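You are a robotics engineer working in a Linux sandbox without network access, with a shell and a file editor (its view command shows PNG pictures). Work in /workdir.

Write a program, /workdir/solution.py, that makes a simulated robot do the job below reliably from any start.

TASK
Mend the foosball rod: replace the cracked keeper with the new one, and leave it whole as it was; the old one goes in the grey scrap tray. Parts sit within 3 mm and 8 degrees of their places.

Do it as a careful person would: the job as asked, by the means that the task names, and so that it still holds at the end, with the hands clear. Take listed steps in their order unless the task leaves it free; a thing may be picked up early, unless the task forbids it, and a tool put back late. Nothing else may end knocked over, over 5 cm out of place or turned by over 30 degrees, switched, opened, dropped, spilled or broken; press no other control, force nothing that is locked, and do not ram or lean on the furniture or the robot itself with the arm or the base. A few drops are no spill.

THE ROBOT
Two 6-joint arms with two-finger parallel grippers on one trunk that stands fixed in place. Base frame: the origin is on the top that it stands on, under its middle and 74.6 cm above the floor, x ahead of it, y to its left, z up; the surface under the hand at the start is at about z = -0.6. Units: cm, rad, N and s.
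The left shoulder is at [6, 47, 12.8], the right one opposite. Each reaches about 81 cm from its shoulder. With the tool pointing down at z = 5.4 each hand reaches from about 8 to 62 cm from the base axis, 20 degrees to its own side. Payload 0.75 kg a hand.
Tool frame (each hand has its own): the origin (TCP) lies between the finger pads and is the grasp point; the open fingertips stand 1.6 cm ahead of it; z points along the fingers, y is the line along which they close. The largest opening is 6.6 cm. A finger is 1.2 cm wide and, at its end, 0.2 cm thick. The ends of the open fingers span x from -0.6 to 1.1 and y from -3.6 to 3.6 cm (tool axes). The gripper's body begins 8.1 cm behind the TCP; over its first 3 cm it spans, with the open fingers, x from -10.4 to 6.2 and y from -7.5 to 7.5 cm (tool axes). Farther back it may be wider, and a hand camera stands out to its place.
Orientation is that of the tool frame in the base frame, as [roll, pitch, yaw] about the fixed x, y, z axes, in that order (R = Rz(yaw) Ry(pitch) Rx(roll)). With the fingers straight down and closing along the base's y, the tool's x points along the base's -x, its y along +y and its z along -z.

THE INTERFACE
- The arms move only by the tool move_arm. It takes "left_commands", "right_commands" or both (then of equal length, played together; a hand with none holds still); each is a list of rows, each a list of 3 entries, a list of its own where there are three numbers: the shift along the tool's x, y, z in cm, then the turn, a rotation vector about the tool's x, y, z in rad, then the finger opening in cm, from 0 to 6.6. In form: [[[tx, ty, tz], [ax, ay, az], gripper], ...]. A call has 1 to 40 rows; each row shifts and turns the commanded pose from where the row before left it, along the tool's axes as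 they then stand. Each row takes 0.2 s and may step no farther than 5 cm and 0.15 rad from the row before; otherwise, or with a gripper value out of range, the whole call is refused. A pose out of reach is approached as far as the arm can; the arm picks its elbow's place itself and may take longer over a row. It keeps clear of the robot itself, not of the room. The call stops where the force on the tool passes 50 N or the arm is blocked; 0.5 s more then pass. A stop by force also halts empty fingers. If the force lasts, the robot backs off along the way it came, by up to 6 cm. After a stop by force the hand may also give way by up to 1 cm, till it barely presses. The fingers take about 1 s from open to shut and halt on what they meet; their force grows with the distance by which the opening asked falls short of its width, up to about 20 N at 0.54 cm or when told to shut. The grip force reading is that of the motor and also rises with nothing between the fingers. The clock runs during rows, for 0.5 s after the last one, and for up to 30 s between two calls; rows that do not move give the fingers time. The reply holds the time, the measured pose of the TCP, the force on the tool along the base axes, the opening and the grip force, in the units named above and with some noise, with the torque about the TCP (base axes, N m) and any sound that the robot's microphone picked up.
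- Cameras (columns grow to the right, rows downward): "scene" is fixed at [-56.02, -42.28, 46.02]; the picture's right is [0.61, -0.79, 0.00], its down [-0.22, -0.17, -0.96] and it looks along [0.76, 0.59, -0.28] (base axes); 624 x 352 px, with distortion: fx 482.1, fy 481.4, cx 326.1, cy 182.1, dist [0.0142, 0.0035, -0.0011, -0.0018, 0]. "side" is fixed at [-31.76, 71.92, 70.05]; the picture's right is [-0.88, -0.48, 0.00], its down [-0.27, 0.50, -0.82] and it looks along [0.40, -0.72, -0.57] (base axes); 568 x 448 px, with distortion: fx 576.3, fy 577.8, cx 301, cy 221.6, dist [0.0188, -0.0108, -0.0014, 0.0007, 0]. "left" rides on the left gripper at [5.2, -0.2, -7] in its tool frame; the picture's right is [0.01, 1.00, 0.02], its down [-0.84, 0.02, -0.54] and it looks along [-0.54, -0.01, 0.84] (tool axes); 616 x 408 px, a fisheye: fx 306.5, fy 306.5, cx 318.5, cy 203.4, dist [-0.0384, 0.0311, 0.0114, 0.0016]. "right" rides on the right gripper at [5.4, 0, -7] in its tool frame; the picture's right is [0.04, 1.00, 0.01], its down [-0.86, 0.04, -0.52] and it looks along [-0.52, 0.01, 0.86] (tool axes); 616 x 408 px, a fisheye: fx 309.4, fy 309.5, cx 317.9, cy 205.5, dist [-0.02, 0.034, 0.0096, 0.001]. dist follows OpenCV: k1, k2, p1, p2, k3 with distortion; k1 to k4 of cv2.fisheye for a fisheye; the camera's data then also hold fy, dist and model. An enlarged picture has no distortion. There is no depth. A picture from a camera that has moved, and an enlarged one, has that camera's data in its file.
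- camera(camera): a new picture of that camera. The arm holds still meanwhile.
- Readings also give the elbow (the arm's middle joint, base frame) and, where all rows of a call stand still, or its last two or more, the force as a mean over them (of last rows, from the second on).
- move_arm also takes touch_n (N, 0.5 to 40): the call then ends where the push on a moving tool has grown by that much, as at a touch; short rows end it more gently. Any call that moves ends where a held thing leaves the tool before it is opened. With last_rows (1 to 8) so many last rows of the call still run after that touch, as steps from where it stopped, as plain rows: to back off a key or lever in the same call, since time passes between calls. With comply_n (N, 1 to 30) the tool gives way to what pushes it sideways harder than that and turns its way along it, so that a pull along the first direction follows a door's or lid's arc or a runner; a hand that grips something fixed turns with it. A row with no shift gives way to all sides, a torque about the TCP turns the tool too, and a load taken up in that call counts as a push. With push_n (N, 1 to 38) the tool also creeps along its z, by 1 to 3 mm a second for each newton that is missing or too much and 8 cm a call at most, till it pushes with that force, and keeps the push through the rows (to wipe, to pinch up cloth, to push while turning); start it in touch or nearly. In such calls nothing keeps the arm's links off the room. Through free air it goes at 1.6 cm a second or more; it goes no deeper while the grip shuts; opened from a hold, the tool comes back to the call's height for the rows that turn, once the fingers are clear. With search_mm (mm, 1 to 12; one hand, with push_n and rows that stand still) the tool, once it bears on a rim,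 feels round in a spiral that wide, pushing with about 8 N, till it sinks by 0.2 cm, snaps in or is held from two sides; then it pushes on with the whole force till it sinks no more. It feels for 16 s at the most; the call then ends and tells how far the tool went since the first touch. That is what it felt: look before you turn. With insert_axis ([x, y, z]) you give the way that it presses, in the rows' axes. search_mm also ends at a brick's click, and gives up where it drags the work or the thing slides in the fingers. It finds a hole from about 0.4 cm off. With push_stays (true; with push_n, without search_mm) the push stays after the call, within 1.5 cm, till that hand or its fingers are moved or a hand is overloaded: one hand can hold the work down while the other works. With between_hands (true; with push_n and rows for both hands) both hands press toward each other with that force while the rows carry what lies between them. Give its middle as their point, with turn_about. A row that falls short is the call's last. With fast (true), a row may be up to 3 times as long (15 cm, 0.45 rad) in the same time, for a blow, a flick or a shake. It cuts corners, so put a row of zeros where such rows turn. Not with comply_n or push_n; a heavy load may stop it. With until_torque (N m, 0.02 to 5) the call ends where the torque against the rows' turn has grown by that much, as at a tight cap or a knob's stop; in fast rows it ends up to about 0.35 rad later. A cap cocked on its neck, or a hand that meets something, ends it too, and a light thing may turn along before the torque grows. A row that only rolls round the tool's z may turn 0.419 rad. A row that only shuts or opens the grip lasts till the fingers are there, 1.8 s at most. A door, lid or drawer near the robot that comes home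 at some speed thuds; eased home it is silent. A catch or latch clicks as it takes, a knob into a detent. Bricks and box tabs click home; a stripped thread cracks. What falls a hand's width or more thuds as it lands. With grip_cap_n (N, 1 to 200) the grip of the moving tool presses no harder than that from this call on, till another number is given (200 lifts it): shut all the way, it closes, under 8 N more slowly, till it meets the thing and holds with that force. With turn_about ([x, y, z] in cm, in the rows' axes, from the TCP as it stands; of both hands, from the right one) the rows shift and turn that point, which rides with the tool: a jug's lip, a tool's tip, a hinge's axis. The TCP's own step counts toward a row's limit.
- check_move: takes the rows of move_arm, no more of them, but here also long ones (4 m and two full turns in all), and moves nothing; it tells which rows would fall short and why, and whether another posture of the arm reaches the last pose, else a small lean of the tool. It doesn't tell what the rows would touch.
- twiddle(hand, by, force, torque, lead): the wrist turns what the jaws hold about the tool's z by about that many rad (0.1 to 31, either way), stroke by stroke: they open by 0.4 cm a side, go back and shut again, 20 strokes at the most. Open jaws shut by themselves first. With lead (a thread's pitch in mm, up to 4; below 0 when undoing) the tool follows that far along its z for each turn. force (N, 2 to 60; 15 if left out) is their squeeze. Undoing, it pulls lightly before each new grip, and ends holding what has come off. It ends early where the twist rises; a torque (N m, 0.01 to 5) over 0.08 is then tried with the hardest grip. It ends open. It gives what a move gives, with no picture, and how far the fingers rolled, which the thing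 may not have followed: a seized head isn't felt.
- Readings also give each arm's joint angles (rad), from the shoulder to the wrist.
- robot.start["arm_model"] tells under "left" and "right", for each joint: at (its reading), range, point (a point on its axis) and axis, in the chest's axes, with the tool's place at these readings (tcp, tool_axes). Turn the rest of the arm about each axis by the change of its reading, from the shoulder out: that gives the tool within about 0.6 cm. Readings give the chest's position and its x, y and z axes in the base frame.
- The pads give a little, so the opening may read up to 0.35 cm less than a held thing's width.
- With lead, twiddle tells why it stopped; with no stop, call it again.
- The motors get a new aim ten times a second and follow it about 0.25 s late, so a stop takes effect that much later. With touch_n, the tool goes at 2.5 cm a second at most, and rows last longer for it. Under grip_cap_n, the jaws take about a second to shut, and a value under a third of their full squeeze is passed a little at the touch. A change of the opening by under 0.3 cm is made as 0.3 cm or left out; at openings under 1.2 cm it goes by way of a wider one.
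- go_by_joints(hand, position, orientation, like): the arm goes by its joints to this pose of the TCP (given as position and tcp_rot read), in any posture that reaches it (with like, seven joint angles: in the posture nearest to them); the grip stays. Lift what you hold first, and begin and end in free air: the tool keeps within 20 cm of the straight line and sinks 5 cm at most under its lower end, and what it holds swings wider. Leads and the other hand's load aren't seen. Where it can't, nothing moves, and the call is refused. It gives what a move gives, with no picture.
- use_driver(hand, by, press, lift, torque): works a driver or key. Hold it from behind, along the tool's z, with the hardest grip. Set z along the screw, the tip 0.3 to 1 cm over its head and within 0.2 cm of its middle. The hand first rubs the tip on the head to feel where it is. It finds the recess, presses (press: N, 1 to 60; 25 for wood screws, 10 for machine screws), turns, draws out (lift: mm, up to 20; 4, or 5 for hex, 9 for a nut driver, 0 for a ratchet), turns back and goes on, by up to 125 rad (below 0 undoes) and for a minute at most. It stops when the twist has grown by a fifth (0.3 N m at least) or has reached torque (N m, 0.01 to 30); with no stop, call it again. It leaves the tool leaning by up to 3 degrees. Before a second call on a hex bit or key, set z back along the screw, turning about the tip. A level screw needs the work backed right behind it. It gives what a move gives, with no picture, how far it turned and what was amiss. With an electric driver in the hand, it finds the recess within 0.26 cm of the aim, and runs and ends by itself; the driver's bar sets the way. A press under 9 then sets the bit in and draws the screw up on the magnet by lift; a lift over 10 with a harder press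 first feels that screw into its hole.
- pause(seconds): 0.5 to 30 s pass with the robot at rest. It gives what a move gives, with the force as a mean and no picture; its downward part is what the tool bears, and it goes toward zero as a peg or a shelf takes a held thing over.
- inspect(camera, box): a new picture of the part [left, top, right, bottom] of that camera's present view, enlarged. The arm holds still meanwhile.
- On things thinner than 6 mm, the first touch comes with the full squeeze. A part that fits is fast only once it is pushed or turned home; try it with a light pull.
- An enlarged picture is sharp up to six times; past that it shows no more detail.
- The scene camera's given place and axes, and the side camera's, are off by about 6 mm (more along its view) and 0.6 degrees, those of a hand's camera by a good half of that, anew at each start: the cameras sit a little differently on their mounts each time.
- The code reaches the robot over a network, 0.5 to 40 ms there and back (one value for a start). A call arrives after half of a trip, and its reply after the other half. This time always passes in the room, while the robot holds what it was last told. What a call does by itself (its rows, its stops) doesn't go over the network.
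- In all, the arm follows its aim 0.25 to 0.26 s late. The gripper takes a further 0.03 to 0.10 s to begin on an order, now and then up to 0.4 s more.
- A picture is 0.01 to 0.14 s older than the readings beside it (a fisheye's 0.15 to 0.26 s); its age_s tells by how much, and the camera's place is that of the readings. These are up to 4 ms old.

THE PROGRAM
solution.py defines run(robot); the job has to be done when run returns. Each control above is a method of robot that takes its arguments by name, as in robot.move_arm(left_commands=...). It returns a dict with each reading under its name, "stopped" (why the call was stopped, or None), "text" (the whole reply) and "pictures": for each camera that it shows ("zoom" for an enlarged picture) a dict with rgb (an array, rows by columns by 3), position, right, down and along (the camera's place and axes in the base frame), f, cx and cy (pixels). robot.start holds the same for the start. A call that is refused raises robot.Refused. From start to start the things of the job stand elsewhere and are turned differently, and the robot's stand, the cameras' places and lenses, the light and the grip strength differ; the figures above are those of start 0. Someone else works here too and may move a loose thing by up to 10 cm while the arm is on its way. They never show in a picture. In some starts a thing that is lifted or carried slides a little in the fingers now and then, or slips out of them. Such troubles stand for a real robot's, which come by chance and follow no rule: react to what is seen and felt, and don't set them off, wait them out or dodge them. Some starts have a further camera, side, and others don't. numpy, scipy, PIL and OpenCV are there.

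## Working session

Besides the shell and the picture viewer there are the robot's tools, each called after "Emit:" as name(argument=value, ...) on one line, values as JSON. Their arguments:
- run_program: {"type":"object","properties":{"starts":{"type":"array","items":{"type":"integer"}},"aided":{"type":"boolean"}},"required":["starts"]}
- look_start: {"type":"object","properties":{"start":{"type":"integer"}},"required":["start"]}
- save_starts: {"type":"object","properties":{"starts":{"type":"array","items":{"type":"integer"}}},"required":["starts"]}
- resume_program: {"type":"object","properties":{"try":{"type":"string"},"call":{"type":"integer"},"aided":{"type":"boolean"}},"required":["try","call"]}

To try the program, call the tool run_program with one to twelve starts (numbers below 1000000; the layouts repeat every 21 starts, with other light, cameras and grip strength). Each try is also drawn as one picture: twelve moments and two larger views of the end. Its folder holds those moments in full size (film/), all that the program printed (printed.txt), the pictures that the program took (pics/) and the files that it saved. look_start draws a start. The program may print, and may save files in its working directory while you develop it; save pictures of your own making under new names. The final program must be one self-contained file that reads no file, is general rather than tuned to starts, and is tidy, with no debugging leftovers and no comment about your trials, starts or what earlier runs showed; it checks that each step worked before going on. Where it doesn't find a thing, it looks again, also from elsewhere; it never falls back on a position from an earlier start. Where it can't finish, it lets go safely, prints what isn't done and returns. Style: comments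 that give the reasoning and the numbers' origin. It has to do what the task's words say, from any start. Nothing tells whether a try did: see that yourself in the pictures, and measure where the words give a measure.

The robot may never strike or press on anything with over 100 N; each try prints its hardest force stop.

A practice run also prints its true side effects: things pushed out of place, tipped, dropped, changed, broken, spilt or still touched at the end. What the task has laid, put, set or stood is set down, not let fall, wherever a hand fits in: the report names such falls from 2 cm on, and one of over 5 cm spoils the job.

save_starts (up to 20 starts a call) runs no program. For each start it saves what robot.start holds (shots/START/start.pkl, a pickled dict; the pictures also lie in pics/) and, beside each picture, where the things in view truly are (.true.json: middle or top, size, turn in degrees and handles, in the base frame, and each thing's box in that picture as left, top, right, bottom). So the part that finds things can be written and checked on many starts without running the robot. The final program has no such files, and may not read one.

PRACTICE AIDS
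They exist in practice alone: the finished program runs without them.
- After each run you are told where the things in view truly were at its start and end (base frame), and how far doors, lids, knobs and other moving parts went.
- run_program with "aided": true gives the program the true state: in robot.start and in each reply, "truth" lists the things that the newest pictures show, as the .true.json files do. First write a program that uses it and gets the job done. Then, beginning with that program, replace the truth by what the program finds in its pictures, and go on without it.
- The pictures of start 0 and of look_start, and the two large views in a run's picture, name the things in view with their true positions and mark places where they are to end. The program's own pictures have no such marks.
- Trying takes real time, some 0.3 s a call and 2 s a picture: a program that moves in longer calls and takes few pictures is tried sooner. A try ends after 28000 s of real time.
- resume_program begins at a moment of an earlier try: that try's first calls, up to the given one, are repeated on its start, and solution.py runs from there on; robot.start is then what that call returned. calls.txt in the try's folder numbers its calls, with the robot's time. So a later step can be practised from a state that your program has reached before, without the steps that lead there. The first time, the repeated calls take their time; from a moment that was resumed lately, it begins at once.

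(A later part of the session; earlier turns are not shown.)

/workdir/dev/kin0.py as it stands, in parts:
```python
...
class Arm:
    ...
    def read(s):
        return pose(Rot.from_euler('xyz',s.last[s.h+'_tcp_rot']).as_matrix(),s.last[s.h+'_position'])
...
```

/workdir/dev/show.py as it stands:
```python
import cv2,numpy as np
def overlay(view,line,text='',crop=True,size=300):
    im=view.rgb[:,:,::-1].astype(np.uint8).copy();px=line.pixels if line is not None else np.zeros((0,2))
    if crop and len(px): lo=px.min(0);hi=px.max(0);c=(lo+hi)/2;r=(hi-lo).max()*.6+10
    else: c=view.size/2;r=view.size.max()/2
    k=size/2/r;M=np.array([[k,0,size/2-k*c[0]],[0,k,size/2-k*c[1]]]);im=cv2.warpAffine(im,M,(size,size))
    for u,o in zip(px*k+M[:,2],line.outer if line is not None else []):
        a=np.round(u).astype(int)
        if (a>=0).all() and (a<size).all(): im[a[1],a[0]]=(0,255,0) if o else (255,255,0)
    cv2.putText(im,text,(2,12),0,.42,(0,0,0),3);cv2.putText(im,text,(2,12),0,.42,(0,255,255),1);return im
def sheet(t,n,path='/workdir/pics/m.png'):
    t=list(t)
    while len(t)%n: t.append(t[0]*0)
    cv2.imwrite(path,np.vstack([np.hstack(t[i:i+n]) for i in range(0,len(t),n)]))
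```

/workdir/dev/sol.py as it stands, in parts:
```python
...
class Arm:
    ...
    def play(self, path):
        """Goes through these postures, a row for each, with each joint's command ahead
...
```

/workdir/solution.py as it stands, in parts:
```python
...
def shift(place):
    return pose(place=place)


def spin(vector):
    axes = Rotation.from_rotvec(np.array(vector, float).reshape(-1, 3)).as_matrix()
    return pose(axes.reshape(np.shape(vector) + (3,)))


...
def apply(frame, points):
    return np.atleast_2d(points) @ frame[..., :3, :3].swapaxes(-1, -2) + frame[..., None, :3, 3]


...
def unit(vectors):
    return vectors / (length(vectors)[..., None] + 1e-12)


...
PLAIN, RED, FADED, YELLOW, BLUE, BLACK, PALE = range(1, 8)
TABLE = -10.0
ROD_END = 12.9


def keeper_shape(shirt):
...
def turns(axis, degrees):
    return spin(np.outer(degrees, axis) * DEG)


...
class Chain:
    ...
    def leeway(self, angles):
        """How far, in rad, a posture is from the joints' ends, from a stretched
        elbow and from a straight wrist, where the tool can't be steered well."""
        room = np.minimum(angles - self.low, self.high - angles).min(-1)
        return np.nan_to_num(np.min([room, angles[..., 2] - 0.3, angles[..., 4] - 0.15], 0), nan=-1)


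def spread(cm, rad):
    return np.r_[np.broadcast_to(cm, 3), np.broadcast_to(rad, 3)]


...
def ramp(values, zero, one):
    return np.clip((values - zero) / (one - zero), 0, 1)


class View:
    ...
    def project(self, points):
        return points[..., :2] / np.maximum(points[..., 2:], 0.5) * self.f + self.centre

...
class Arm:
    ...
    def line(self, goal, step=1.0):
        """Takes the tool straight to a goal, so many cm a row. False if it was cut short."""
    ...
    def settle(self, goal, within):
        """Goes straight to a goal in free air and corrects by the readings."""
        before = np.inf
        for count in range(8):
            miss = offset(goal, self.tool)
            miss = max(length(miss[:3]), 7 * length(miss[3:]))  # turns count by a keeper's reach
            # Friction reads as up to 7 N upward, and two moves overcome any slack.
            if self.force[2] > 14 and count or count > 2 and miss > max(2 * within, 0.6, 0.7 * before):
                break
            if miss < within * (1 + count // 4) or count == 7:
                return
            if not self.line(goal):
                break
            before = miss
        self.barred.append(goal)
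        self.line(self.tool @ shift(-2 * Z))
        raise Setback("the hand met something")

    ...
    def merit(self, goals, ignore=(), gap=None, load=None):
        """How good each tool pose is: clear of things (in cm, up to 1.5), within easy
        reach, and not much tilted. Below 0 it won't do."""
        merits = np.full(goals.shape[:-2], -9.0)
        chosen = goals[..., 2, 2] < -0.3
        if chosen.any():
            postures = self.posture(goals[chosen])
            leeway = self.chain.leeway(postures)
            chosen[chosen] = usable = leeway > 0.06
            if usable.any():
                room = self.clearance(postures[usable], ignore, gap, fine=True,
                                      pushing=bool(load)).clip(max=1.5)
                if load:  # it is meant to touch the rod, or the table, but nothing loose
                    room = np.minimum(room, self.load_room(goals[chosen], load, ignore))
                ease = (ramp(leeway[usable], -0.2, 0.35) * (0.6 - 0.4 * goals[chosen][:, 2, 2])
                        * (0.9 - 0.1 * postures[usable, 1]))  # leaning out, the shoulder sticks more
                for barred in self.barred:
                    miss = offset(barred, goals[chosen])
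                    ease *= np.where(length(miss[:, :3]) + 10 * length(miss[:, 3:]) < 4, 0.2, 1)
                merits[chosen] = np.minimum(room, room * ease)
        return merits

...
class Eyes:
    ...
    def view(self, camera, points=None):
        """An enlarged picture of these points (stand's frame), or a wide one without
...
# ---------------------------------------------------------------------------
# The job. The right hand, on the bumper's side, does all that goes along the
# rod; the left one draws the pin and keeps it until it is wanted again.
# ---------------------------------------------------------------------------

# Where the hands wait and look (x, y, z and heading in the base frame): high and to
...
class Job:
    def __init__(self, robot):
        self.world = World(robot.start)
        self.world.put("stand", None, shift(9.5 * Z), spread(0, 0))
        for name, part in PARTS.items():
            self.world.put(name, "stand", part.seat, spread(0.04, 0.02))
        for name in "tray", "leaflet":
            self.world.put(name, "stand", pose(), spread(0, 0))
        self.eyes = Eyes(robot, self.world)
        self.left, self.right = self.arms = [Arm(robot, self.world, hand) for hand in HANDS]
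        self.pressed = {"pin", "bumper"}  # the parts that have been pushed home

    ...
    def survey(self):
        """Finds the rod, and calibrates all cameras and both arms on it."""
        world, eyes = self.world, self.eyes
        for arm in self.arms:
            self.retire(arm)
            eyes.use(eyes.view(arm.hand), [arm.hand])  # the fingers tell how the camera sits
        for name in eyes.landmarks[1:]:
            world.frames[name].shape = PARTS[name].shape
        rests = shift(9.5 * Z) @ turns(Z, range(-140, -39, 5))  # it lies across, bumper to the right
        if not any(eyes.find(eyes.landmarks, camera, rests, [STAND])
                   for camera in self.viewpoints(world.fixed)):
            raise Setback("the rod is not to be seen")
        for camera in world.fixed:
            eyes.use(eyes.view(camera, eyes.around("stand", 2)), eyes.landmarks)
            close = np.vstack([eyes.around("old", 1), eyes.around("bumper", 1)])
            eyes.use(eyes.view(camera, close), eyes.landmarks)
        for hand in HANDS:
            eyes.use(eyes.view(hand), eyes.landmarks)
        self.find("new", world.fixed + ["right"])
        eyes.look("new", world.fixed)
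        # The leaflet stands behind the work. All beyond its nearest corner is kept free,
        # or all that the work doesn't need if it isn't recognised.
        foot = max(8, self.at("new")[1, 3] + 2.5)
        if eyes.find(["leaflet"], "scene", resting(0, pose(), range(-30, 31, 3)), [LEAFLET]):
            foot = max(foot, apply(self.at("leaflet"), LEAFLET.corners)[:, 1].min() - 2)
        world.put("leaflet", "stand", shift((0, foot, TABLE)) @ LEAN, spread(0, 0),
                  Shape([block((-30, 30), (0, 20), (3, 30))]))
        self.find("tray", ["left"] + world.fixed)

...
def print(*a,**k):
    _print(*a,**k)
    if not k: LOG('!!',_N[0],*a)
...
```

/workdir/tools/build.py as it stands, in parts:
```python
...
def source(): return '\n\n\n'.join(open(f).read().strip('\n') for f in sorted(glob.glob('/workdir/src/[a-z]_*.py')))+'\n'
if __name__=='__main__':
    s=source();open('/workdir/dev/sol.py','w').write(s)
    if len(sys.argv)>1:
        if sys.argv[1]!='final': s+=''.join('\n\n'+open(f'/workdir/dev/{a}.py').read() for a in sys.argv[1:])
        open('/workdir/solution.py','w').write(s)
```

```bash
cd /workdir && cat src/c_world.py src/f_eyes.py; sed -n 288,350p src/g_job.py
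```

```text
# ---------------------------------------------------------------------------
# What is known of the room: a tree of frames under one Kalman filter.
# ---------------------------------------------------------------------------

HANDS = ("left", "right")
JOINTS = [0, 1, 3, 4, 5, 6]  # the third of the seven listed angles is no joint on this arm


def read_tool(reply, hand):
    axes = Rotation.from_euler("xyz", reply[hand + "_tcp_rot"]).as_matrix()
    return pose(axes, reply[hand + "_position"])


def read_camera(picture):
    axes = np.column_stack([picture["right"], picture["down"], picture["along"]])
    return pose(Rotation.from_matrix(axes).as_matrix(), picture["position"])


class Chain:
    """An arm's kinematics, for one posture or a stack of them."""

    def __init__(self, model, chest):
        self.at = np.array(model["at"])[JOINTS]
        self.low, self.high = np.array(model["range"])[JOINTS].T
        self.points = np.array(model["point"])[JOINTS] + chest
        self.axes = unit(np.array(model["axis"])[JOINTS])
        axes = Rotation.from_matrix(np.array(model["tool_axes"]).T).as_matrix()
        self.end = pose(axes, model["tcp"] + chest)

    def forward(self, angles):
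        """The tool's pose, and each joint's point and axis."""
        turns = shift(self.points) @ spin(self.axes * (angles - self.at)[..., None]) \
            @ shift(-self.points)
        links = np.stack(list(itertools.accumulate(np.moveaxis(turns, -3, 0), np.matmul)), -3)
        return (links[..., 5, :, :] @ self.end, (links @ shift(self.points))[..., :3, 3],
                (links[..., :3, :3] @ self.axes[:, :, None])[..., 0])

    def tool(self, angles):
        return self.forward(angles)[0]

    def rates(self, angles):
        """The tool's pose, and its motion in its own axes per radian of each joint."""
        tool, points, axes = self.forward(angles)
        sweep = np.cross(axes, tool[..., None, :3, 3] - points)
        both = np.concatenate([sweep @ tool[..., :3, :3], axes @ tool[..., :3, :3]], -1)
        return tool, both.swapaxes(-1, -2)

    def solve(self, goals, seed):
        """Angles for each goal, by damped Newton steps; nan where it is out of reach."""
        angles = np.broadcast_to(seed, goals.shape[:-2] + (6,)).copy()
        lever = np.repeat([1.0, 20.0], 3)  # turns count by the hand's length
        for _ in range(30):
            tool, rates = self.rates(angles)
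            miss, rates = offset(tool, goals) * lever, rates * lever[:, None]
            if np.abs(miss).max() < 1e-3:
                break
            back = rates.swapaxes(-1, -2)
            step = np.linalg.solve(back @ rates + 0.05 * np.eye(6), back @ miss[..., None])[..., 0]
            angles += step / np.maximum(np.abs(step).max(-1, keepdims=True) / 0.5, 1)
        angles = (angles + np.pi) % (2 * np.pi) - np.pi
        return np.where(length(miss)[..., None] < 0.02, angles, np.nan)

    def leeway(self, angles):
        """How far, in rad, a posture is from the joints' ends, from a stretched
        elbow and from a straight wrist, where the tool can't be steered well."""
        room = np.minimum(angles - self.low, self.high - angles).min(-1)
        return np.nan_to_num(np.min([room, angles[..., 2] - 0.3, angles[..., 4] - 0.15], 0), nan=-1)


def spread(cm, rad):
    return np.r_[np.broadcast_to(cm, 3), np.broadcast_to(rad, 3)]


class World:
    """Each frame has a pose in its parent and six error terms in the filter.

    A hand's frame hangs on its arm's, whose terms are the offsets between the
    joints' readings and their true angles. So every picture that shows a known
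    thing also calibrates the camera and the arm that took it.
    """

    def __init__(self, start):
        self.frames, self.covariance = {}, np.zeros((0, 0))
        self.chains, self.angles, self.offsets, self.mounts = {}, {}, {}, {}
        self.put("post", None, pose(), spread(0, 0), POST)
        for hand in HANDS:
            self.chains[hand] = Chain(start["arm_model"][hand], np.array(start["chest position"]))
            self.angles[hand] = np.array(start[hand + "_joint angles"])[JOINTS]
            self.offsets[hand] = np.zeros(6)
            self.mounts[hand] = inv(read_tool(start, hand)) @ read_camera(start["pictures"][hand])
            # Offsets of this size give the stated 2 to 6 degrees at the fingers.
            self.put(hand + " arm", None, pose(), [0.02, 0.025, 0.025, 0.035, 0.045, 0.035])
            self.put(hand, hand + " arm", pose(), spread(0.03, 0.002), hand_shape(6.6))
            self.put(hand + " eye", hand, self.mounts[hand], spread(0.3, 0.006))
            self.put(hand + " forearm", None, pose(), spread(0, 0), FOREARM)
            self.follow(hand, read_tool(start, hand))
        self.fixed = [camera for camera in start["pictures"] if camera not in HANDS]
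        for camera in self.fixed:  # stated: off by 6 mm, more along the view, and 0.6 degrees
            self.put(camera + " eye", None, read_camera(start["pictures"][camera]),
                     spread(0.8, 0.011))

    def put(self, name, parent, local, doubt, shape=None):
        """Sets a frame afresh, with these standard errors along its parent's axes."""
        if name not in self.frames:
            count = len(self.covariance)
            self.frames[name] = SimpleNamespace(terms=slice(count, count + 6), shape=None)
            self.covariance = np.pad(self.covariance, (0, 6))
        frame = self.frames[name]
        frame.parent, frame.local, frame.shape = parent, local, shape
        self.covariance[frame.terms] = self.covariance[:, frame.terms] = 0
        self.loosen(name, doubt)

    def loosen(self, name, doubt):
        frame = self.frames[name]
        axes = np.kron(np.eye(2), frame.local[:3, :3])
        self.covariance[frame.terms, frame.terms] += (axes.T * np.square(doubt)) @ axes

    def trace(self, name, trial=None):
        """A frame's pose in the base frame and its motion per error term."""
        if name is None:
            return pose(), np.zeros((6, len(self.covariance)))
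        frame = self.frames[name]
        above, rates = self.trace(frame.parent, trial)
        change = np.zeros(6) if trial is None else trial[frame.terms]
        if name.endswith(" arm"):
            hand = name.split()[0]
            local, own = self.chains[hand].rates(self.angles[hand] + self.offsets[hand] + change)
        else:
            local, own = nudged(frame.local, change), np.eye(6)
        rates = adjoint(inv(local)) @ rates
        rates[:, frame.terms] = own
        return above @ local, rates

    def between(self, origin, name, trial=None):
        """The same as trace, but as seen from another frame."""
        (first, first_rates), (second, rates) = self.trace(origin, trial), self.trace(name, trial)
        local = inv(first) @ second
        return local, rates - adjoint(inv(local)) @ first_rates

    def place(self, name, origin=None):
        return self.between(origin, name)[0]

    def doubt(self, name, origin):
        rates = self.between(origin, name)[1]
        return np.sqrt(np.abs(np.diag(rates @ self.covariance @ rates.T)))

    def attach(self, name, parent):
        """From now on the frame rides with this parent."""
        frame, mapping = self.frames[name], np.eye(len(self.covariance))
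        frame.local, mapping[frame.terms] = self.between(parent, name)
        frame.parent = parent
        self.covariance = mapping @ self.covariance @ mapping.T

    def accept(self, change, covariance):
        self.covariance = (covariance + covariance.T) / 2
        for name, frame in self.frames.items():
            if name.endswith(" arm"):
                self.offsets[name.split()[0]] += change[frame.terms]
            else:
                frame.local = nudged(frame.local, change[frame.terms])

    def follow(self, hand, reading, joints=None):
        """Takes in a new reading of the tool, which is steadier than the joints' own."""
        chain, frame = self.chains[hand], self.frames[hand]
        angles = chain.solve(reading, self.angles[hand] if joints is None else joints)
        # What the offsets don't explain (0.4 mm, 2 mrad) changes over half a radian.
        keep = np.exp(-length(angles - self.angles[hand]) / 0.5 - 0.005)
        frame.local = nudged(pose(), keep * offset(pose(), frame.local))
        self.covariance[frame.terms] *= keep
        self.covariance[:, frame.terms] *= keep
        self.loosen(hand, spread(0.04, 0.002) * np.sqrt(1 - keep ** 2))
        self.angles[hand] = angles
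        _, points, axes = chain.forward(angles + self.offsets[hand])
        back = unit(np.cross(axes[4], np.cross(points[2] - points[4], axes[4])))
        self.frames[hand + " forearm"].local = pose(
            np.column_stack([np.cross(axes[4], back), axes[4], back]), points[4])

    def bodies(self):
        return [name for name, frame in self.frames.items() if frame.shape]
# ---------------------------------------------------------------------------
# Looking: which pictures to take, and what to believe of them.
# ---------------------------------------------------------------------------

GOOD = 0.62  # a right fit has 75 to 100 % of its silhouette on edges, a chance one under half


class Eyes:
    def __init__(self, robot, world):
        self.robot, self.world = robot, world
        self.landmarks = ["stand", "old", "pin", "bumper"]  # what is known to stay put
        self.sought = set()  # what hasn't been followed from a known pose on

    def view(self, camera, points=None):
        """An enlarged picture of these points (stand's frame), or a wide one without
        them. None if they lie outside the camera's view."""
        lens = self.robot.start["pictures"][camera]
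        size, centre = np.array(lens["rgb"].shape[1::-1]), np.array([lens["cx"], lens["cy"]])
        # Farther out than 36 degrees a fisheye's picture stretches too much.
        limits = np.array([centre - 195, centre + 195] if camera in HANDS else [0 * size, size])
        low, high = limits
        if points is not None:
            local = apply(self.world.place("stand", camera + " eye"), points)
            angles = np.arctan2(length(local[:, :2]), local[:, 2])[:, None].clip(max=1.4)
            radii = angles if camera in HANDS else np.tan(angles)
            pixels = (centre + lens["f"] * radii * unit(local[:, :2])).clip(*limits)
            low, high = pixels.min(0), pixels.max(0)
            if (high - low).min() < 5:
                return None
        half = np.maximum((high - low) / 2, size / 12)  # sharp up to six times
        box = np.array([(low + high) / 2 - half, (low + high) / 2 + half]).clip(0, size)
        picture = self.robot.inspect(camera=camera, box=box.astype(int).ravel().tolist())
        picture = picture["pictures"]["zoom"]
        if camera in HANDS:
            self.world.follow(camera, read_camera(picture) @ inv(self.world.mounts[camera]))
        return View(camera, picture)

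    def around(self, name, margin):
        """The corners of a box round a body, in the stand's frame."""
        corners = self.world.frames[name].shape.corners
        box = itertools.product(*zip(corners.min(0) - margin, corners.max(0) + margin))
        return apply(self.world.place(name, "stand"), list(box))

    def use(self, view, names):
        """Corrects the world by what a picture shows of a group of bodies. Returns
        for each that should show whether it did."""
        seen = {}
        while view and names:
            fit = match(self.world, view, names)
            # A scrap of outline would fit anywhere within a wide doubt.
            unsure = self.world.doubt(names[0], view.eye)[:3].max() > 0.7
            if not fit or not fit.shares or unsure and fit.shown < 0.3:
                break
            worst = min(fit.shares, key=fit.shares.get)
            # Gloss and shade wash colours out, so the better the edges fit the less is asked.
            if fit.shares[worst] >= GOOD and fit.colour > min(0.25, 1.05 - fit.shares[worst]):
                self.world.accept(fit.change, fit.covariance)
                return {**seen, **dict.fromkeys(fit.shares, True)}
            seen[worst], names = False, [name for name in names if name != worst]
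        return seen

    def look(self, name, cameras):
        """Measures a body with each of these cameras. True if one of them saw it,
        False if none did that should have, None if it is hidden from all."""
        verdicts = []
        for camera in cameras:
            margin = 2 + 2 * self.world.doubt(name, camera + " eye")[:3].max()
            view = self.view(camera, None if camera in HANDS else self.around(name, margin))
            self.use(view, [other for other in self.landmarks if other != name])
            verdicts += self.use(view, [name]).values()
        return max(verdicts, default=None)

    def turn_bumper(self, hand):
        """Only a close picture tells a found bumper's ends apart, by the bevel on the
        closed one. Puts its pose right, and returns True if it was end for end."""
        if "bumper" not in self.sought:
            return False
        world, view, fits = self.world, self.view(hand), []
        frame, doubt = world.frames["bumper"], spread(0.15, 0.03)
        world.loosen("bumper", doubt)
        for shape in REVERSED_BUMPER, BUMPER:
            frame.shape = shape
            fits.append(match(world, view, ["bumper"]))
        wrong = all(fits) and fits[0].quality > fits[1].quality
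        if wrong:
            world.put("bumper", frame.parent, frame.local @ spin(np.pi * Z), doubt, BUMPER)
        self.use(view, ["bumper"])
        return wrong

    def find(self, names, camera, rests, shapes):
        """Seeks a body, with what hangs on it, all over one camera's view. Each likely
        place gets an enlarged picture, and the best fit of all is taken if it is good."""
        world, name = self.world, names[0]
        parent, best = world.frames[name].parent, (0, None)
        # The stand is level, at a height known to 1 cm; the rest lies on its table.
        doubt = (1, 1, 0.25, 0.02, 0.02, 0.25) if parent else (1, 1, 0.7, 0, 0, 0.1)
        least = 0.82 if name == "bumper" else 0.7  # any dark corner looks a little like it
        world.frames[name].shape = None
        twins = [world.place(other, parent)[:3, 3] for other in {"old", "new"} & {*world.bodies()}]
        wide = self.view(camera)
        if parent:
            self.use(wide, self.landmarks)
        world.frames[name].shape = shapes[0]
        for guess in guesses(world, wide, names, rests, 5):
            if parent and any(length(guess[:3, 3] - twin) < 2.5 for twin in twins):
                continue
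            world.put(name, parent, guess, doubt, shapes[0])
            view = self.view(camera, self.around(name, 3))
            # The wide picture tells neither how a keeper is twisted nor how a small
            # part lies, so all these ways compete.
            starts = [guess]
            if name in ("old", "new"):
                starts += list(guess @ turns(Z, range(30, 180, 30)))
            elif name in PARTS:
                starts += list(shift(guess[:3, 3] * (1, 1, 0)) @ rests)
            for number, (start, shape) in enumerate(itertools.product(starts, shapes)):
                world.put(name, parent, start, doubt, shape)
                fit = view and match(world, view, names)
                if number == 0 and not (fit and fit.quality > 0.3):
                    break
                if fit and fit.quality > least and fit.colour > 0.4 and fit.shown > 0.4:
                    best = max(best, (fit.quality + 0.3 * fit.colour, (start, shape, fit)),
                               key=lambda pair: pair[0])
        if not best[1]:
            world.frames[name].shape = None
            return False
        guess, shape, fit = best[1]
        world.put(name, parent, guess, doubt, shape)
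        world.accept(fit.change, fit.covariance)
        self.sought.add(name)
        return True

    def clutter(self, spots, cameras):
        """For places on the table, how unlike bare table the 5 cm round each look:
        bare, it has no strong edge and the table's usual hue. One clear view is enough."""
        disc = np.mgrid[-5:5.1:0.25, -5:5.1:0.25, 0:1].reshape(3, -1).T
        points, result = spots[:, None] + disc[length(disc) < 5], np.full(len(spots), 9.0)
        for camera in cameras:
            view = self.view(camera, points[:, ::50].reshape(-1, 3))
            if not view:
                continue
            local = apply(self.world.place("stand", view.eye), points)
            scale = view.f / np.median(local[..., 2])
            light = np.log(cv2.GaussianBlur(view.rgb, (0, 0), max(0.1 * scale, 0.5)) + 10)
            slope = np.hypot(*(length(part) for part in np.gradient(light, axis=(0, 1)))) * scale
            pixels = view.project(local)
            inside = view.holds(pixels)
            columns, rows = np.moveaxis(pixels.astype(int).clip(0, view.size - 1), -1, 0)
            hue = (light - light.mean(2, keepdims=True))[rows, columns]
            if inside.any():
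                odd = slope[rows, columns] + 4 * length(hue - np.median(hue[inside], 0))
                result = np.minimum(result, np.percentile(np.where(inside, odd, 9), 98, axis=1))
        return result
    def free_places(self, arm, name):
        """Poses in which a part could wait on bare table, clear of all strokes."""
        # What the left hand is to fetch should wait nearer to its side.
        wish = (2, 0) if name in ("old", "pin") else (19, 0)
        spots = np.mgrid[-35:28:1.5, -15:18:1.5, TABLE:TABLE + 1].reshape(3, -1).T
        spots = spots[spots[:, 0] < 9] if arm is self.left else spots[spots[:, 0] > -6]
        # Clear of the rod, of the hand that slides a keeper to 4 cm beyond its end, of the
        # hand that comes for the pin, and of the table's edge.
        off_rod = length(spots[:, :2] - spots[:, :1].clip(max=ROD_END + 4) * (1, 0))
        spots = spots[(off_rod > (7 if name in ("old", "new") else 5))
                      & ((np.abs(spots[:, 0]) > 9) | (spots[:, 1] > 0))
                      & (apply(self.world.place("stand"), spots)[:, 0] > -1)]
        for other in set(self.world.bodies()) & {"post", "tray", *PARTS} - {name}:
            apart = length(spots[:, :2] - self.at(other)[:2, 3])
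            spots = spots[apart > (8 if other in PARTS else 12)]
        rests = PARTS[name].rests[0]
        hands = shift(spots * (1, 1, 0) + rests[0, :3, 3] + Z)[:, None] @ turns(Z, (0, 90, 180, 270))
        merits = arm.merit(hands @ spin(np.pi * X), [name], 4).clip(0, 0.6).mean(1)
        spots, merits = spots[merits > 0.05], merits[merits > 0.05]
        if not len(spots):
            raise Setback(f"there is no place to put the {TITLES[name]} down")
        cost = self.eyes.clutter(spots, self.cameras(arm))
        cost = cost.clip(1.5 * cost.min()) + 0.01 * length(spots[:, :2] - wish) - 0.3 * merits
        chosen = []
        for spot in spots[np.argsort(cost)][np.sort(cost) < cost.min() + 0.25]:
            if all(length(spot - other) > 2.5 for other in chosen):
                chosen.append(spot)
        return combined(shift(np.array(chosen[:6]) * (1, 1, 0)), rests)

    def set_down(self, arm, height):
        """Lowers the hand till what it holds is borne, which should be with the tool at
        this height, and only then lets go. Friction alone reads as up to 7 N."""
        arm.slide(-Z, arm.tool[2, 3] - height + 1, 9)
        if arm.tool[2, 3] > height + 1.5:
            arm.barred.append(arm.tool)
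            raise Setback(f"the {TITLES[arm.held]} doesn't get down to its place")
        self.let_go(arm)

    def park(self, arm, places):
        """Sets the held part down in the best of these poses, turning it little."""
        name = arm.held
        grasp = self.world.place(arm.hand, name)
        rests = combined(places, PARTS[name].alike)
        for height in 0.4, 1.2:  # the fingers may reach past a small part and touch down first
            places = shift(height * Z) @ rests
            merits = arm.merit(places @ grasp, (), arm.gap + 1.5, (name, inv(grasp)))
            if merits.max() > 0:
                break
        else:
            raise Setback(f"there is no place to put the {TITLES[name]} down")
        turn = length(offset(self.at(name), places)[:, 3:])
        goal = places[(merits * (np.linspace(1, 0.95, len(merits)) - 0.1 * turn)).argmax()]
        self.carry(arm, shift(2.5 * Z) @ goal)
        tool = goal @ self.world.place(arm.hand, name)
        arm.settle(tool, 0.2)
        self.set_down(arm, tool[2, 3] - height)

    def shift_aside(self, arm, name):
        """Takes a loose part and puts it down in a free place, the right way up."""
        places = self.free_places(arm, name)
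        grasps, merits = self.reachable(arm, name, PARTS[name].holds)
        there = [arm.merit(shift(0.4 * Z) @ combined(places, PARTS[name].alike, grasp), [name],
                           self.width(name, grasp) + 1.5).max() for grasp in grasps]
```

```bash
cd /workdir && cat src/d_vision.py; awk 'length>100{print FILENAME":"FNR": "length}' src/*.py
```

```text
# ---------------------------------------------------------------------------
# Seeing: a shape's outline is drawn where the filter expects it, and is moved
# onto the picture's edges, first by a search and then by least squares.
# ---------------------------------------------------------------------------

RANDOM = np.random.default_rng(0)


def ramp(values, zero, one):
    return np.clip((values - zero) / (one - zero), 0, 1)


class View:
    """An enlarged picture, which has no distortion, and maps made of it."""

    def __init__(self, camera, picture):
        self.eye = camera + " eye"
        self.f, self.centre = picture["f"], np.array([picture["cx"], picture["cy"]])
        self.rgb = cv2.GaussianBlur(picture["rgb"].astype(np.float32), (0, 0), 0.7)
        self.size = np.array(self.rgb.shape[1::-1])
        # Soft classes from ratios of the channels, since light and cast differ.
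        red, green, blue = np.moveaxis(self.rgb + 8, 2, 0)
        top = np.maximum(np.maximum(red, green), blue)
        low = np.minimum(np.minimum(red, green), blue)
        bright = top / np.percentile(top[::8, ::8], 85)
        self.colours = np.zeros((8,) + top.shape, np.float32)
        self.colours[RED] = ramp(green / red, 0.6, 0.43)
        self.colours[FADED] = ramp(green / red, 0.85, 0.6)
        self.colours[YELLOW] = ramp(blue / green, 0.68, 0.33) * ramp(green / red, 0.48, 0.62)
        self.colours[BLUE] = ramp(red / blue, 1.0, 0.75)
        self.colours[BLACK] = ramp(bright, 0.5, 0.27) * ramp(low / top, 0.4, 0.6)
        self.colours[PALE] = ramp(low / top, 0.55, 0.8) * ramp(bright, 0.25, 0.45)
        self.levels = {}

    def project(self, points):
        return points[..., :2] / np.maximum(points[..., 2:], 0.5) * self.f + self.centre

    def holds(self, pixels, margin=-3):
        return ((pixels >= -margin) & (pixels < self.size + margin)).all(-1)

    def flow(self, points):
        """Pixels that these points move per small motion in the camera's axes."""
        depth = points[:, 2, None, None]
        slide = (np.eye(2, 3) - points[:, :2, None] / depth * Z) * self.f / depth
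        return np.concatenate([slide, np.cross(points[:, None], slide)], 2)

    def level(self, step):
        """Edge directions and colours in cells of so many pixels, with an empty border."""
        if step not in self.levels:
            def coarse(layer):
                small = cv2.resize(layer, None, fx=1 / step, fy=1 / step,
                                   interpolation=cv2.INTER_AREA)
                return np.pad(cv2.GaussianBlur(small, (0, 0), 1.5), 1)
            dx, dy = cv2.Sobel(self.rgb, -1, 1, 0) / 8, cv2.Sobel(self.rgb, -1, 0, 1) / 8
            xx, yy, xy = (np.einsum("ijk,ijk->ij", *pair) for pair in ((dx, dx), (dy, dy), (dx, dy)))
            # Directions go by their double angle, so that clutter averages to nothing.
            norm = (xx + yy + 30) / min(step / 2 + 0.5, 3)
            self.levels[step] = (coarse((xx - yy) / norm), coarse(2 * xy / norm),
                                 np.array([coarse(layer) for layer in self.colours]))
        return self.levels[step]

    def likeness(self, line, pixels, step):
        """How well an outline fits at each of many sets of pixels: it should run
        along edges, with its colour on the inside only."""
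        cosine, sine, colours = self.level(step)
        rows, columns = cosine.shape

        def cells(inward):
            at = ((pixels + 0.5) / step + (1 - inward * line.normals)).astype(np.int32)
            return at[..., 1].clip(0, rows - 1) * columns + at[..., 0].clip(0, columns - 1)
        (nx, ny), on, layers = line.normals.T, cells(0), line.colours * rows * columns
        return (cosine.take(on) * (nx * nx - ny * ny) + sine.take(on) * 2 * nx * ny
                + colours.take(layers + cells(2)) - 0.7 * colours.take(layers + cells(-2))).mean(-1)

    def edges_near(self, line, reach):
        """Along each normal: where edges lie, in pixels, and how much each is believed."""
        steps = np.arange(-reach - 2.5, reach + 2.6, 0.5)
        rays = line.pixels[:, None] + steps[:, None] * line.normals[:, None]
        along = line.normals[:, None, ::-1] * (1, -1)
        profile = sum(cv2.remap(self.rgb, (rays + side * along).astype(np.float32), None,
                                cv2.INTER_LINEAR, borderMode=cv2.BORDER_REPLICATE)
                      for side in (-2, -1, 0, 1, 2)) / 5
        slope = length(profile[:, 6:-4] - profile[:, 4:-6])
        slope = np.pad(slope, ((0, 0), (1, 1)), constant_values=1e3)
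        before, slope, after = slope[:, :-2], slope[:, 1:-1], slope[:, 2:]
        peaks = (slope > before) & (slope >= after)
        places = steps[5:-5] + peaks * (before - after) / np.minimum(before + after - 2 * slope,
                                                                    -1e-6) / 4
        at = rays.round().astype(int).clip(0, self.size - 1)
        colour = self.colours[line.colours[:, None], at[..., 1], at[..., 0]]
        agrees = np.where(line.outer[:, None], ramp(colour[:, :-10] - 0.7 * colour[:, 10:],
                                                    -0.4, 0.5), 1)
        return places, peaks * agrees * slope ** 2 / (slope ** 2 + 8 ** 2), colour[:, len(steps) // 2 - 5]


def outline(world, view, names, trial=None, most=200, margin=-3, hiders=None):
    """Samples of the bodies' visible edges: points in the camera's frame, pixels,
    outward normals, colours, and whether they lie on a solid's silhouette."""
    camera, parts = world.trace(view.eye, trial)[0], []
    for number, name in enumerate(names):
        shape, local = world.frames[name].shape, inv(camera) @ world.trace(name, trial)[0]
        facing = np.einsum("ik,ijk->ij", inv(local)[:3, 3] - shape.edges[:, 0],
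                           shape.edges[:, 2:]) > 0
        outer = facing[:, 0] != facing[:, 1]
        shown = np.nonzero(outer | facing.all(1) & shape.sharp)[0]
        first, second = apply(local, shape.edges[shown, 0]), apply(local, shape.edges[shown, 1])
        spans = np.minimum(length(view.project(first) - view.project(second)), 900) + 1e-6
        ends = np.cumsum(spans)
        marks = np.arange(1, ends[-1], np.clip(ends[-1] / most, 2, 1600 / most))
        edge = np.searchsorted(ends, marks)
        way = (second - first)[edge]
        points = first[edge] + way * ((ends[edge] - marks) / spans[edge])[:, None]
        pixels = view.project(points)
        normals = unit(view.project(points + 0.01 * unit(way)) - pixels)[:, ::-1] * (1, -1)
        inner = view.project(points + 0.01 * unit(apply(local, shape.middles[shown[edge]]) - points))
        normals *= np.sign(((pixels - inner) * normals).sum(1, keepdims=True))
        seen = (points[:, 2] > 1) & view.holds(pixels, margin)
        parts.append([values[seen] for values in (
            np.full(len(edge), number), points, pixels, normals,
            shape.colours[shown[edge]], outer[shown[edge]])])
    fields = [np.concatenate(values) for values in zip(*parts)]
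    seen, rays, ranges = np.ones(len(fields[1]), bool), unit(fields[1]), length(fields[1])
    for name in hiders or world.bodies():
        eye = inv(world.trace(name, trial)[0]) @ camera
        for solid in world.frames[name].shape.solids:
            seen &= solid.entry(eye[:3, 3], rays @ eye[:3, :3].T) > ranges - 0.02
    labels = "bodies", "points", "pixels", "normals", "colours", "outer"
    return SimpleNamespace(**{label: values[seen] for label, values in zip(labels, fields)})


def silhouette(line, most=150):
    """At most so many of the line's outer samples."""
    chosen = np.nonzero(line.outer)[0]
    chosen = chosen[::len(chosen) // most + 1]
    return SimpleNamespace(**{label: values[chosen] for label, values in vars(line).items()})


def search(world, view, names):
    """Tries poses drawn from the filter's doubt, ever closer round the best ones,
    and returns the error terms that explain the winner."""
    line = silhouette(outline(world, view, names, margin=20))
    if len(line.points) < 15:
        return None
    local, rates = world.between(view.eye, names[0])
    doubt = rates @ world.covariance @ rates.T + 1e-10 * np.eye(6)
    flow = (view.flow(line.points) @ adjoint(local)).reshape(-1, 6)
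    metric = flow.T @ flow / len(flow)
    blur = np.sqrt(np.trace(metric @ doubt))
    if blur < 3:
        return np.zeros(len(world.covariance))
    points, trust = apply(inv(local), line.points), np.linalg.inv(doubt)
    tries = 1.5 * RANDOM.normal(size=(3000, 6)) @ np.linalg.cholesky(doubt).T
    # No cell is wider than a quarter of the doubt, nor so wide that the shape is lost.
    widest = min(blur / 4, length(line.pixels.std(0)) / 8)
    for step in [s for s in (8, 8, 4, 4, 2, 2) if s <= max(widest, 2)] + [1, 1]:
        scores = view.likeness(line, view.project(apply(nudged(local, tries), points)), step)
        best = tries[np.argsort(0.003 * ((tries @ trust) * tries).sum(1) - scores)[:40]]
        stir = np.linalg.cholesky(np.linalg.inv(trust + metric / (0.8 * step) ** 2))
        tries = np.vstack([best, np.repeat(best, 20, 0) + RANDOM.normal(size=(800, 6)) @ stir.T])
    return world.covariance @ rates.T @ trust @ best[0]


def match(world, view, names):
    """Fits a group of bodies to a picture without changing the world. Returns the
    fit, with each body's share of silhouette that lies on an edge, or None if
    too little of them would show."""
    trial, first = search(world, view, names), world.frames[names[0]]
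    if trial is None:
        return None
    for reach in 9, 5, 3:
        line = outline(world, view, names, trial)
        if line.outer.sum() < 15:
            return None
        places, beliefs, inside = view.edges_near(line, reach)
        flow = np.einsum("ni,nij->nj", line.normals, view.flow(line.points))
        rates, weights = np.zeros((len(flow), len(trial))), np.where(line.outer, 1.0, 0.5)
        for number, name in enumerate(names):
            local, motion = world.between(view.eye, name, trial)
            own = line.bodies == number
            rates[own] = flow[own] @ adjoint(local) @ motion
            # Neighbouring samples share their errors: a body counts for 20 at most.
            weights[own] *= min(0.2, 20 / max(own.sum(), 1))
        slop = np.hypot(0.7, (0.1 if first.shape.rough else 0.02) * view.f / line.points[:, 2:])
        targets = places + (rates @ trial)[:, None]
        for width in np.geomspace(reach / 2, reach / 5, 6):
            misses, scale = targets - (rates @ trial)[:, None], np.maximum(width, slop)
            shares = beliefs * np.exp(-0.5 * (misses / scale) ** 2)
            shares *= weights[:, None] / (shares.sum(1, keepdims=True) + 0.1) / scale ** 2
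            gain = np.eye(len(trial)) + world.covariance @ (rates.T * shares.sum(1)) @ rates
            trial = np.linalg.solve(gain, world.covariance @ (rates.T @ (shares * targets).sum(1)))
    hits = ramp((beliefs * (np.abs(misses) < 1.6 * slop)).max(1), 0.05, 0.3)
    groups = [line.outer & (line.bodies == number) for number in range(len(names))]
    tinted = line.outer & (line.colours != PLAIN)
    whole = outline(world, view, names, trial, margin=1e4, hiders=names)
    covariance = np.linalg.solve(gain, world.covariance)
    if first.shape.rough:  # it is placed, but mustn't calibrate anything else
        others = np.delete(np.arange(len(trial)), first.terms)
        trial[others] = 0
        covariance[np.ix_(others, others)] = world.covariance[np.ix_(others, others)]
    return SimpleNamespace(
        change=trial, covariance=covariance, line=line, shown=line.outer.sum() / whole.outer.sum(),
        quality=hits[line.outer].mean(), colour=(inside[tinted].sum() + 1) / (tinted.sum() + 2),
        shares={name: hits[own].mean() for name, own in zip(names, groups) if own.sum() >= 15})


def guesses(world, view, names, rests, count):
    """Sweeps the first body, with what hangs on it, over the table in each of its
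    ways to rest (poses in its parent), and returns the likeliest poses."""
    frame = world.frames[names[0]]
    parent, camera = world.place(frame.parent), world.place(view.eye, frame.parent)
    # Everything that either hand could reach, in steps of 0.6 cm.
    grid = np.mgrid[-14:40:0.6, -36:36:0.6, 0:1].reshape(3, -1).T
    grid = apply(inv(parent), grid) * (1, 1, 0)
    middles = apply(inv(camera), grid + rests[0][:3, 3])
    shown = (middles[:, 2] > 5) & view.holds(view.project(middles), 10)
    if not shown.any():
        return []
    step = int(np.clip(round(0.25 * view.f / np.median(middles[shown, 2])), 1, 8))
    grid, before, found = grid[shown], frame.local, []
    # An outline keeps its form over a patch that is small beside the camera's distance.
    patches = np.unique((grid - grid.min(0)) // (0.5 * np.median(middles[shown, 2])), axis=0,
                        return_inverse=True)[1].ravel()
    for patch, rest in itertools.product(range(patches.max() + 1), rests):
        places = grid[patches == patch]
        frame.local = shift(places.mean(0)) @ rest
        line = silhouette(outline(world, view, names, None, 100, 1e4, names), 50 * len(names))
        if len(line.points) >= 10:
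            moved = line.points + ((places - places.mean(0)) @ camera[:3, :3])[:, None]
            scores = view.likeness(line, view.project(moved.astype(np.float32)), step)
            found += [(scores[i], shift(places[i]) @ rest) for i in np.argsort(-scores)[:30]]
    frame.local, best = before, []
    for _, guess in sorted(found, key=lambda pair: -pair[0]):
        if len(best) < count and all(length(guess[:3, 3] - other[:3, 3]) > 3 for other in best):
            best.append(guess)
    return best
src/d_vision.py:55: 101
src/d_vision.py:93: 106
src/d_vision.py:115: 101
src/e_arm.py:153: 103
src/e_arm.py:237: 101
src/g_job.py:108: 101
src/g_job.py:304: 101
```

```bash
cd /workdir && cat tools/ed.py && grep -n "\.line\b" dev/hook.py | cut -c1-200; python3 - <<'E'
import sys;sys.path.insert(0,'tools')
def sub(f,a,b):
    p=f'/workdir/src/{f}.py';s=open(p).read();assert s.count(a)==1,(f,a,s.count(a));open(p,'w').write(s.replace(a,b))
sub('d_vision','''            xx, yy, xy = (np.einsum("ijk,ijk->ij", *pair) for pair in ((dx, dx), (dy, dy), (dx, dy)))
''','''            xx, yy, xy = (np.einsum("ijk,ijk->ij", first, second)
                          for first, second in ((dx, dx), (dy, dy), (dx, dy)))
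''')
sub('d_vision','''        places = steps[5:-5] + peaks * (before - after) / np.minimum(before + after - 2 * slope,
                                                                    -1e-6) / 4
''','''        bend = np.minimum(before + after - 2 * slope, -1e-6)
        places = steps[5:-5] + peaks * (before - after) / bend / 4  # the top of a parabola
''')
sub('d_vision','''        agrees = np.where(line.outer[:, None], ramp(colour[:, :-10] - 0.7 * colour[:, 10:],
                                                    -0.4, 0.5), 1)
        return places, peaks * agrees * slope ** 2 / (slope ** 2 + 8 ** 2), colour[:, len(steps) // 2 - 5]
''','''        agrees = ramp(colour[:, :-10] - 0.7 * colour[:, 10:], -0.4, 0.5)
        strong = slope ** 2 / (slope ** 2 + 8 ** 2)  # grain alone makes slopes of a few levels
        beliefs = peaks * strong * np.where(line.outer[:, None], agrees, 1)
        return places, beliefs, colour[:, len(steps) // 2 - 5]
''')
sub('d_vision','''        """Along each normal: where edges lie, in pixels, and how much each is believed."""''',
'''        """Along each normal: where edges lie, in pixels, how much each is believed,
        and how well the colour just inside the line is the body's own."""''')
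sub('d_vision','''        inner = view.project(points + 0.01 * unit(apply(local, shape.middles[shown[edge]]) - points))
''','''        middles = apply(local, shape.middles[shown[edge]])
        inner = view.project(points + 0.01 * unit(middles - points))
''')
sub('e_arm','''            if self.force[2] > 14 and count or count > 2 and miss > max(2 * within, 0.6, 0.7 * before):
                break
''','''            borne = count > 0 and self.force[2] > 14
            if borne or count > 2 and miss > max(2 * within, 0.6, 0.7 * before):
                break
''')
sub('e_arm','''                ease = (ramp(leeway[usable], -0.2, 0.35) * (0.6 - 0.4 * goals[chosen][:, 2, 2])
                        * (0.9 - 0.1 * postures[usable, 1]))  # leaning out, the shoulder sticks more
''','''                ease = ramp(leeway[usable], -0.2, 0.35) * (0.6 - 0.4 * goals[chosen][:, 2, 2])
                ease *= 0.9 - 0.1 * postures[usable, 1]  # leaning out, the shoulder sticks more
''')
sub('g_job','''        rests = shift(9.5 * Z) @ turns(Z, range(-140, -39, 5))  # it lies across, bumper to the right
''','''        # It lies across in front of the robot, with the bumper to the right.
        rests = shift(ROD_HEIGHT * Z) @ turns(Z, range(-140, -39, 5))
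''')
sub('g_job','''shift(9.5 * Z), spread(0, 0))''','''shift(ROD_HEIGHT * Z), spread(0, 0))''')
sub('b_things','''TABLE = -10.0
ROD_END = 12.9
''','''TABLE = -10.0
ROD_END = 12.9
ROD_HEIGHT = 9.5  # in the base frame, from the stated height of the table; good to 1 cm
''')
sub('g_job','''        hands = shift(spots * (1, 1, 0) + rests[0, :3, 3] + Z)[:, None] @ turns(Z, (0, 90, 180, 270))
        merits = arm.merit(hands @ spin(np.pi * X), [name], 4).clip(0, 0.6).mean(1)
''','''        downward = turns(Z, range(0, 360, 90)) @ spin(np.pi * X)
        hands = shift(spots * (1, 1, 0) + rests[0, :3, 3] + Z)[:, None] @ downward
        merits = arm.merit(hands, [name], 4).clip(0, 0.6).mean(1)
''')
sub('g_job','''# The job. The right hand, on the bumper's side, does all that goes along the
# rod; the left one draws the pin and keeps it until it is wanted again.
''','''# The job. The right hand, on the bumper's side, does all that goes along the
# rod. The left one draws the pin and keeps it until it is wanted again, unless
# the robot's post is in its way.
''')
E
grep -n "\.line\b" src/*.py | grep -v "arm.line\|self.line"; awk 'length>100{print FILENAME":"FNR": "length}' src/*.py; head -20 runs/028_start300/solution.py; ls src
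```

```text
def sub(f,a,b,n=1):
    f='/workdir/'+f;s=open(f).read();assert s.count(a)>=1,(f,a);assert n==0 or s.count(a)==n,(f,a,s.count(a));open(f,'w').write(s.replace(a,b))
def cut(f,a,b,new):
    f='/workdir/'+f;s=open(f).read();i=s.index(a);j=s.index(b,i) if b else len(s);open(f,'w').write(s[:i]+new+s[j:])
14:        LOG('      ',t,'n',f.line.outer.sum(),'d',d[:3],(d[3:]/DEG).round(1),'s',round(world.doubt(names[0],view.eye)[:3].max(),2))
15:        _T.append(cv2.imencode('.jpg',_overlay(view,f.line,t),[1,92])[1])
import functools
import itertools
from types import SimpleNamespace

import cv2
import numpy as np
from scipy.spatial import ConvexHull
from scipy.spatial.transform import Rotation

X, Y, Z = np.eye(3)
DEG = np.pi / 180


# ---------------------------------------------------------------------------
# Poses are 4 x 4 matrices; small motions are 6-vectors (shift in cm, turn in
# rad). These helpers also take stacks of them.
# ---------------------------------------------------------------------------

def pose(axes=np.eye(3), place=(0, 0, 0)):
    result = np.zeros(np.broadcast_shapes(np.shape(axes)[:-2], np.shape(place)[:-1]) + (4, 4))
a_geom.py
b_things.py
c_world.py
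d_vision.py
e_arm.py
f_eyes.py
g_job.py
```

```bash
cd /workdir && cat tools/pics.py; grep -n "pic" runs/031_start8/log.txt | sed -n 1,40p | cut -d: -f2 | cut -c1-50 | tr '\n' ';'; grep "pic right" runs/031_start8/log.txt | grep "fetch" | head -8
```

```text
import sys,cv2,glob,numpy as np,os;sys.path.insert(0,'/workdir/dev')
from show import sheet
if os.path.exists('/workdir/pics/m.png'): os.remove('/workdir/pics/m.png')
S=int(sys.argv[2]);t=[];D=f'/workdir/runs/{sys.argv[1]}'
calls=[l.split()[0] for l in open(D+'/calls.txt') if l.split()[3:4] in(['inspect'],['camera'])];files=sorted([f for f in glob.glob(D+'/pics/*.png') if '/000_' not in f],key=lambda f:int(os.path.basename(f).split('_')[0]))
for n in sys.argv[3:]:
    im=cv2.imread(files[calls.index(n)]);k=S/max(im.shape);im=cv2.resize(im,None,fx=k,fy=k,interpolation=cv2.INTER_AREA)
    o=np.zeros((S,S,3),np.uint8);o[:im.shape[0],:im.shape[1]]=im[:S,:S];cv2.putText(o,n,(2,12),0,.45,(0,255,255),1);t.append(o)
sheet(t,min(len(t),1240//S))
2 pic left survey;4 pic right survey;5 pic scene survey>find;6 pic scene survey>find;7 pic scene survey>find;8 pic scene survey>find;9 pic scene survey>find;10 pic scene survey>find;11 pic scene survey;12 pic scene survey;13 pic side survey;14 pic side survey;15 pic left survey;16 pic right survey;17 pic scene survey>find>find;18 pic scene survey>find>find;19 pic scene survey>find>find;20 pic scene survey>find>find;21 pic scene survey>find>find;22 pic scene survey>find>find;23 pic scene survey;24 pic side survey;25 pic scene survey>find;26 pic scene survey>find;27 pic scene survey>find;28 pic scene survey>find;29 pic scene survey>find;30 pic scene survey>find;31 pic left survey>find>find;32 pic left survey>find>find;33 pic left survey>find>find;34 pic left survey>find>find;35 pic left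 survey>find>find;36 pic left survey>find>find;37 pic right step>put_by>make_room>stayed;38 pic scene step>put_by>make_room>stayed;39 pic side step>put_by>make_room>stayed;40 pic right step>put_by>free_places>clutter;41 pic scene step>put_by>free_places>clutter;42 pic side step>put_by>free_places>clutter;192 pic right step>put_on>fetch>locate>stayed
195 pic right step>put_on>fetch>make_room>stayed
200 pic right step>put_on>fetch>take>stayed
203 pic right step>put_on>fetch>take>stayed
205 pic right step>put_on>fetch>take>stayed
207 pic right step>put_on>fetch>take>stayed
209 pic right step>put_on>fetch>take>check_hold>remeasure
229 pic right step>put_on>fetch>locate>stayed
```

```bash
cd /workdir && python3 tools/pics.py 031_start8 410 12 14 23 24 26 200
```

```text
(no output)
```

View /workdir/pics/m.png

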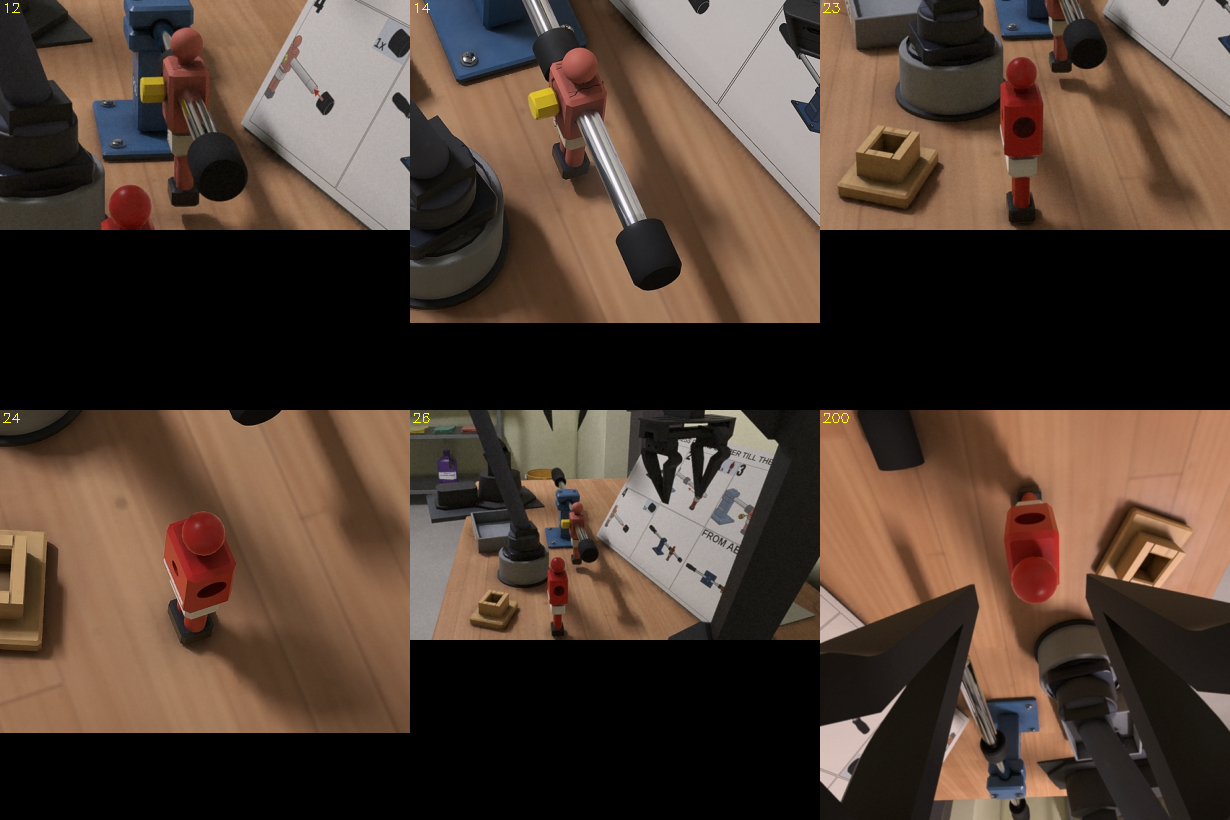

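```bash
cd /workdir && python3 - <<'E'
import sys;sys.path.insert(0,'tools')
from ed import sub
sub('src/d_vision.py','change=trial, covariance=covariance, line=line, shown=','change=trial, covariance=covariance, shown=')
sub('tools/build.py',"    s=source();open('/workdir/dev/sol.py','w').write(s)\n","    s=source();d=s.replace('change=trial, covariance=covariance, shown=','change=trial, covariance=covariance, line=line, shown=');open('/workdir/dev/sol.py','w').write(d)\n")
sub('tools/build.py',"s+=''.join(","s=d+''.join(")
sub('src/a_geom.py','import functools\n','''"""Mends the foosball rod.

The bumper comes off, then the lock pin, then the cracked keeper, which is laid in
the scrap tray. The new keeper, the pin and the bumper go back on in that order.

The arms are soft and their readings are off by more than the parts' play. So the
parts' known shapes are fitted to the pictures all the way through, and one filter
tracks the parts, the cameras' mounts and the joints' offsets together. Each step
has an aim that is checked by sight, grip or sound, and is repeated until it is met.
"""

import functools
''')
E
python3 tools/build.py final && python3 - <<'E'
import ast,re
s=open('/workdir/solution.py').read();t=ast.parse(s)
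names=[n.name for n in ast.walk(t) if isinstance(n,(ast.FunctionDef,ast.ClassDef))]
names+=[x.id for n in t.body if isinstance(n,ast.Assign) for tg in n.targets for x in ast.walk(tg) if isinstance(x,ast.Name)]
print('unused:',[n for n in set(names) if len(re.findall(r'\b'+n+r'\b',s))<2])
# locals that are set and never read, arguments never used
for f in ast.walk(t):
    if isinstance(f,ast.FunctionDef):
        st={x.id for x in ast.walk(f) if isinstance(x,ast.Name) and isinstance(x.ctx,ast.Store)}|{a.arg for a in f.args.args}
        ld={x.id for x in ast.walk(f) if isinstance(x,ast.Name) and isinstance(x.ctx,ast.Load)}
        u=st-ld-{'_','self'}
        if u: print(f.name,u)
at={x.attr for x in ast.walk(t) if isinstance(x,ast.Attribute) and isinstance(x.ctx,ast.Store)}-{x.attr for x in ast.walk(t) if isinstance(x,ast.Attribute) and isinstance(x.ctx,ast.Load)}
print('attrs',at,len(s.splitlines()))
E
grep -n -i "open(\|truth\|trial\b.*#\|#.*\(trial\|start [0-9]\|earlier\|runs\b\|tries\b\)" solution.py | cut -c1-160
```

```text
unused: []
attrs set() 1856
```

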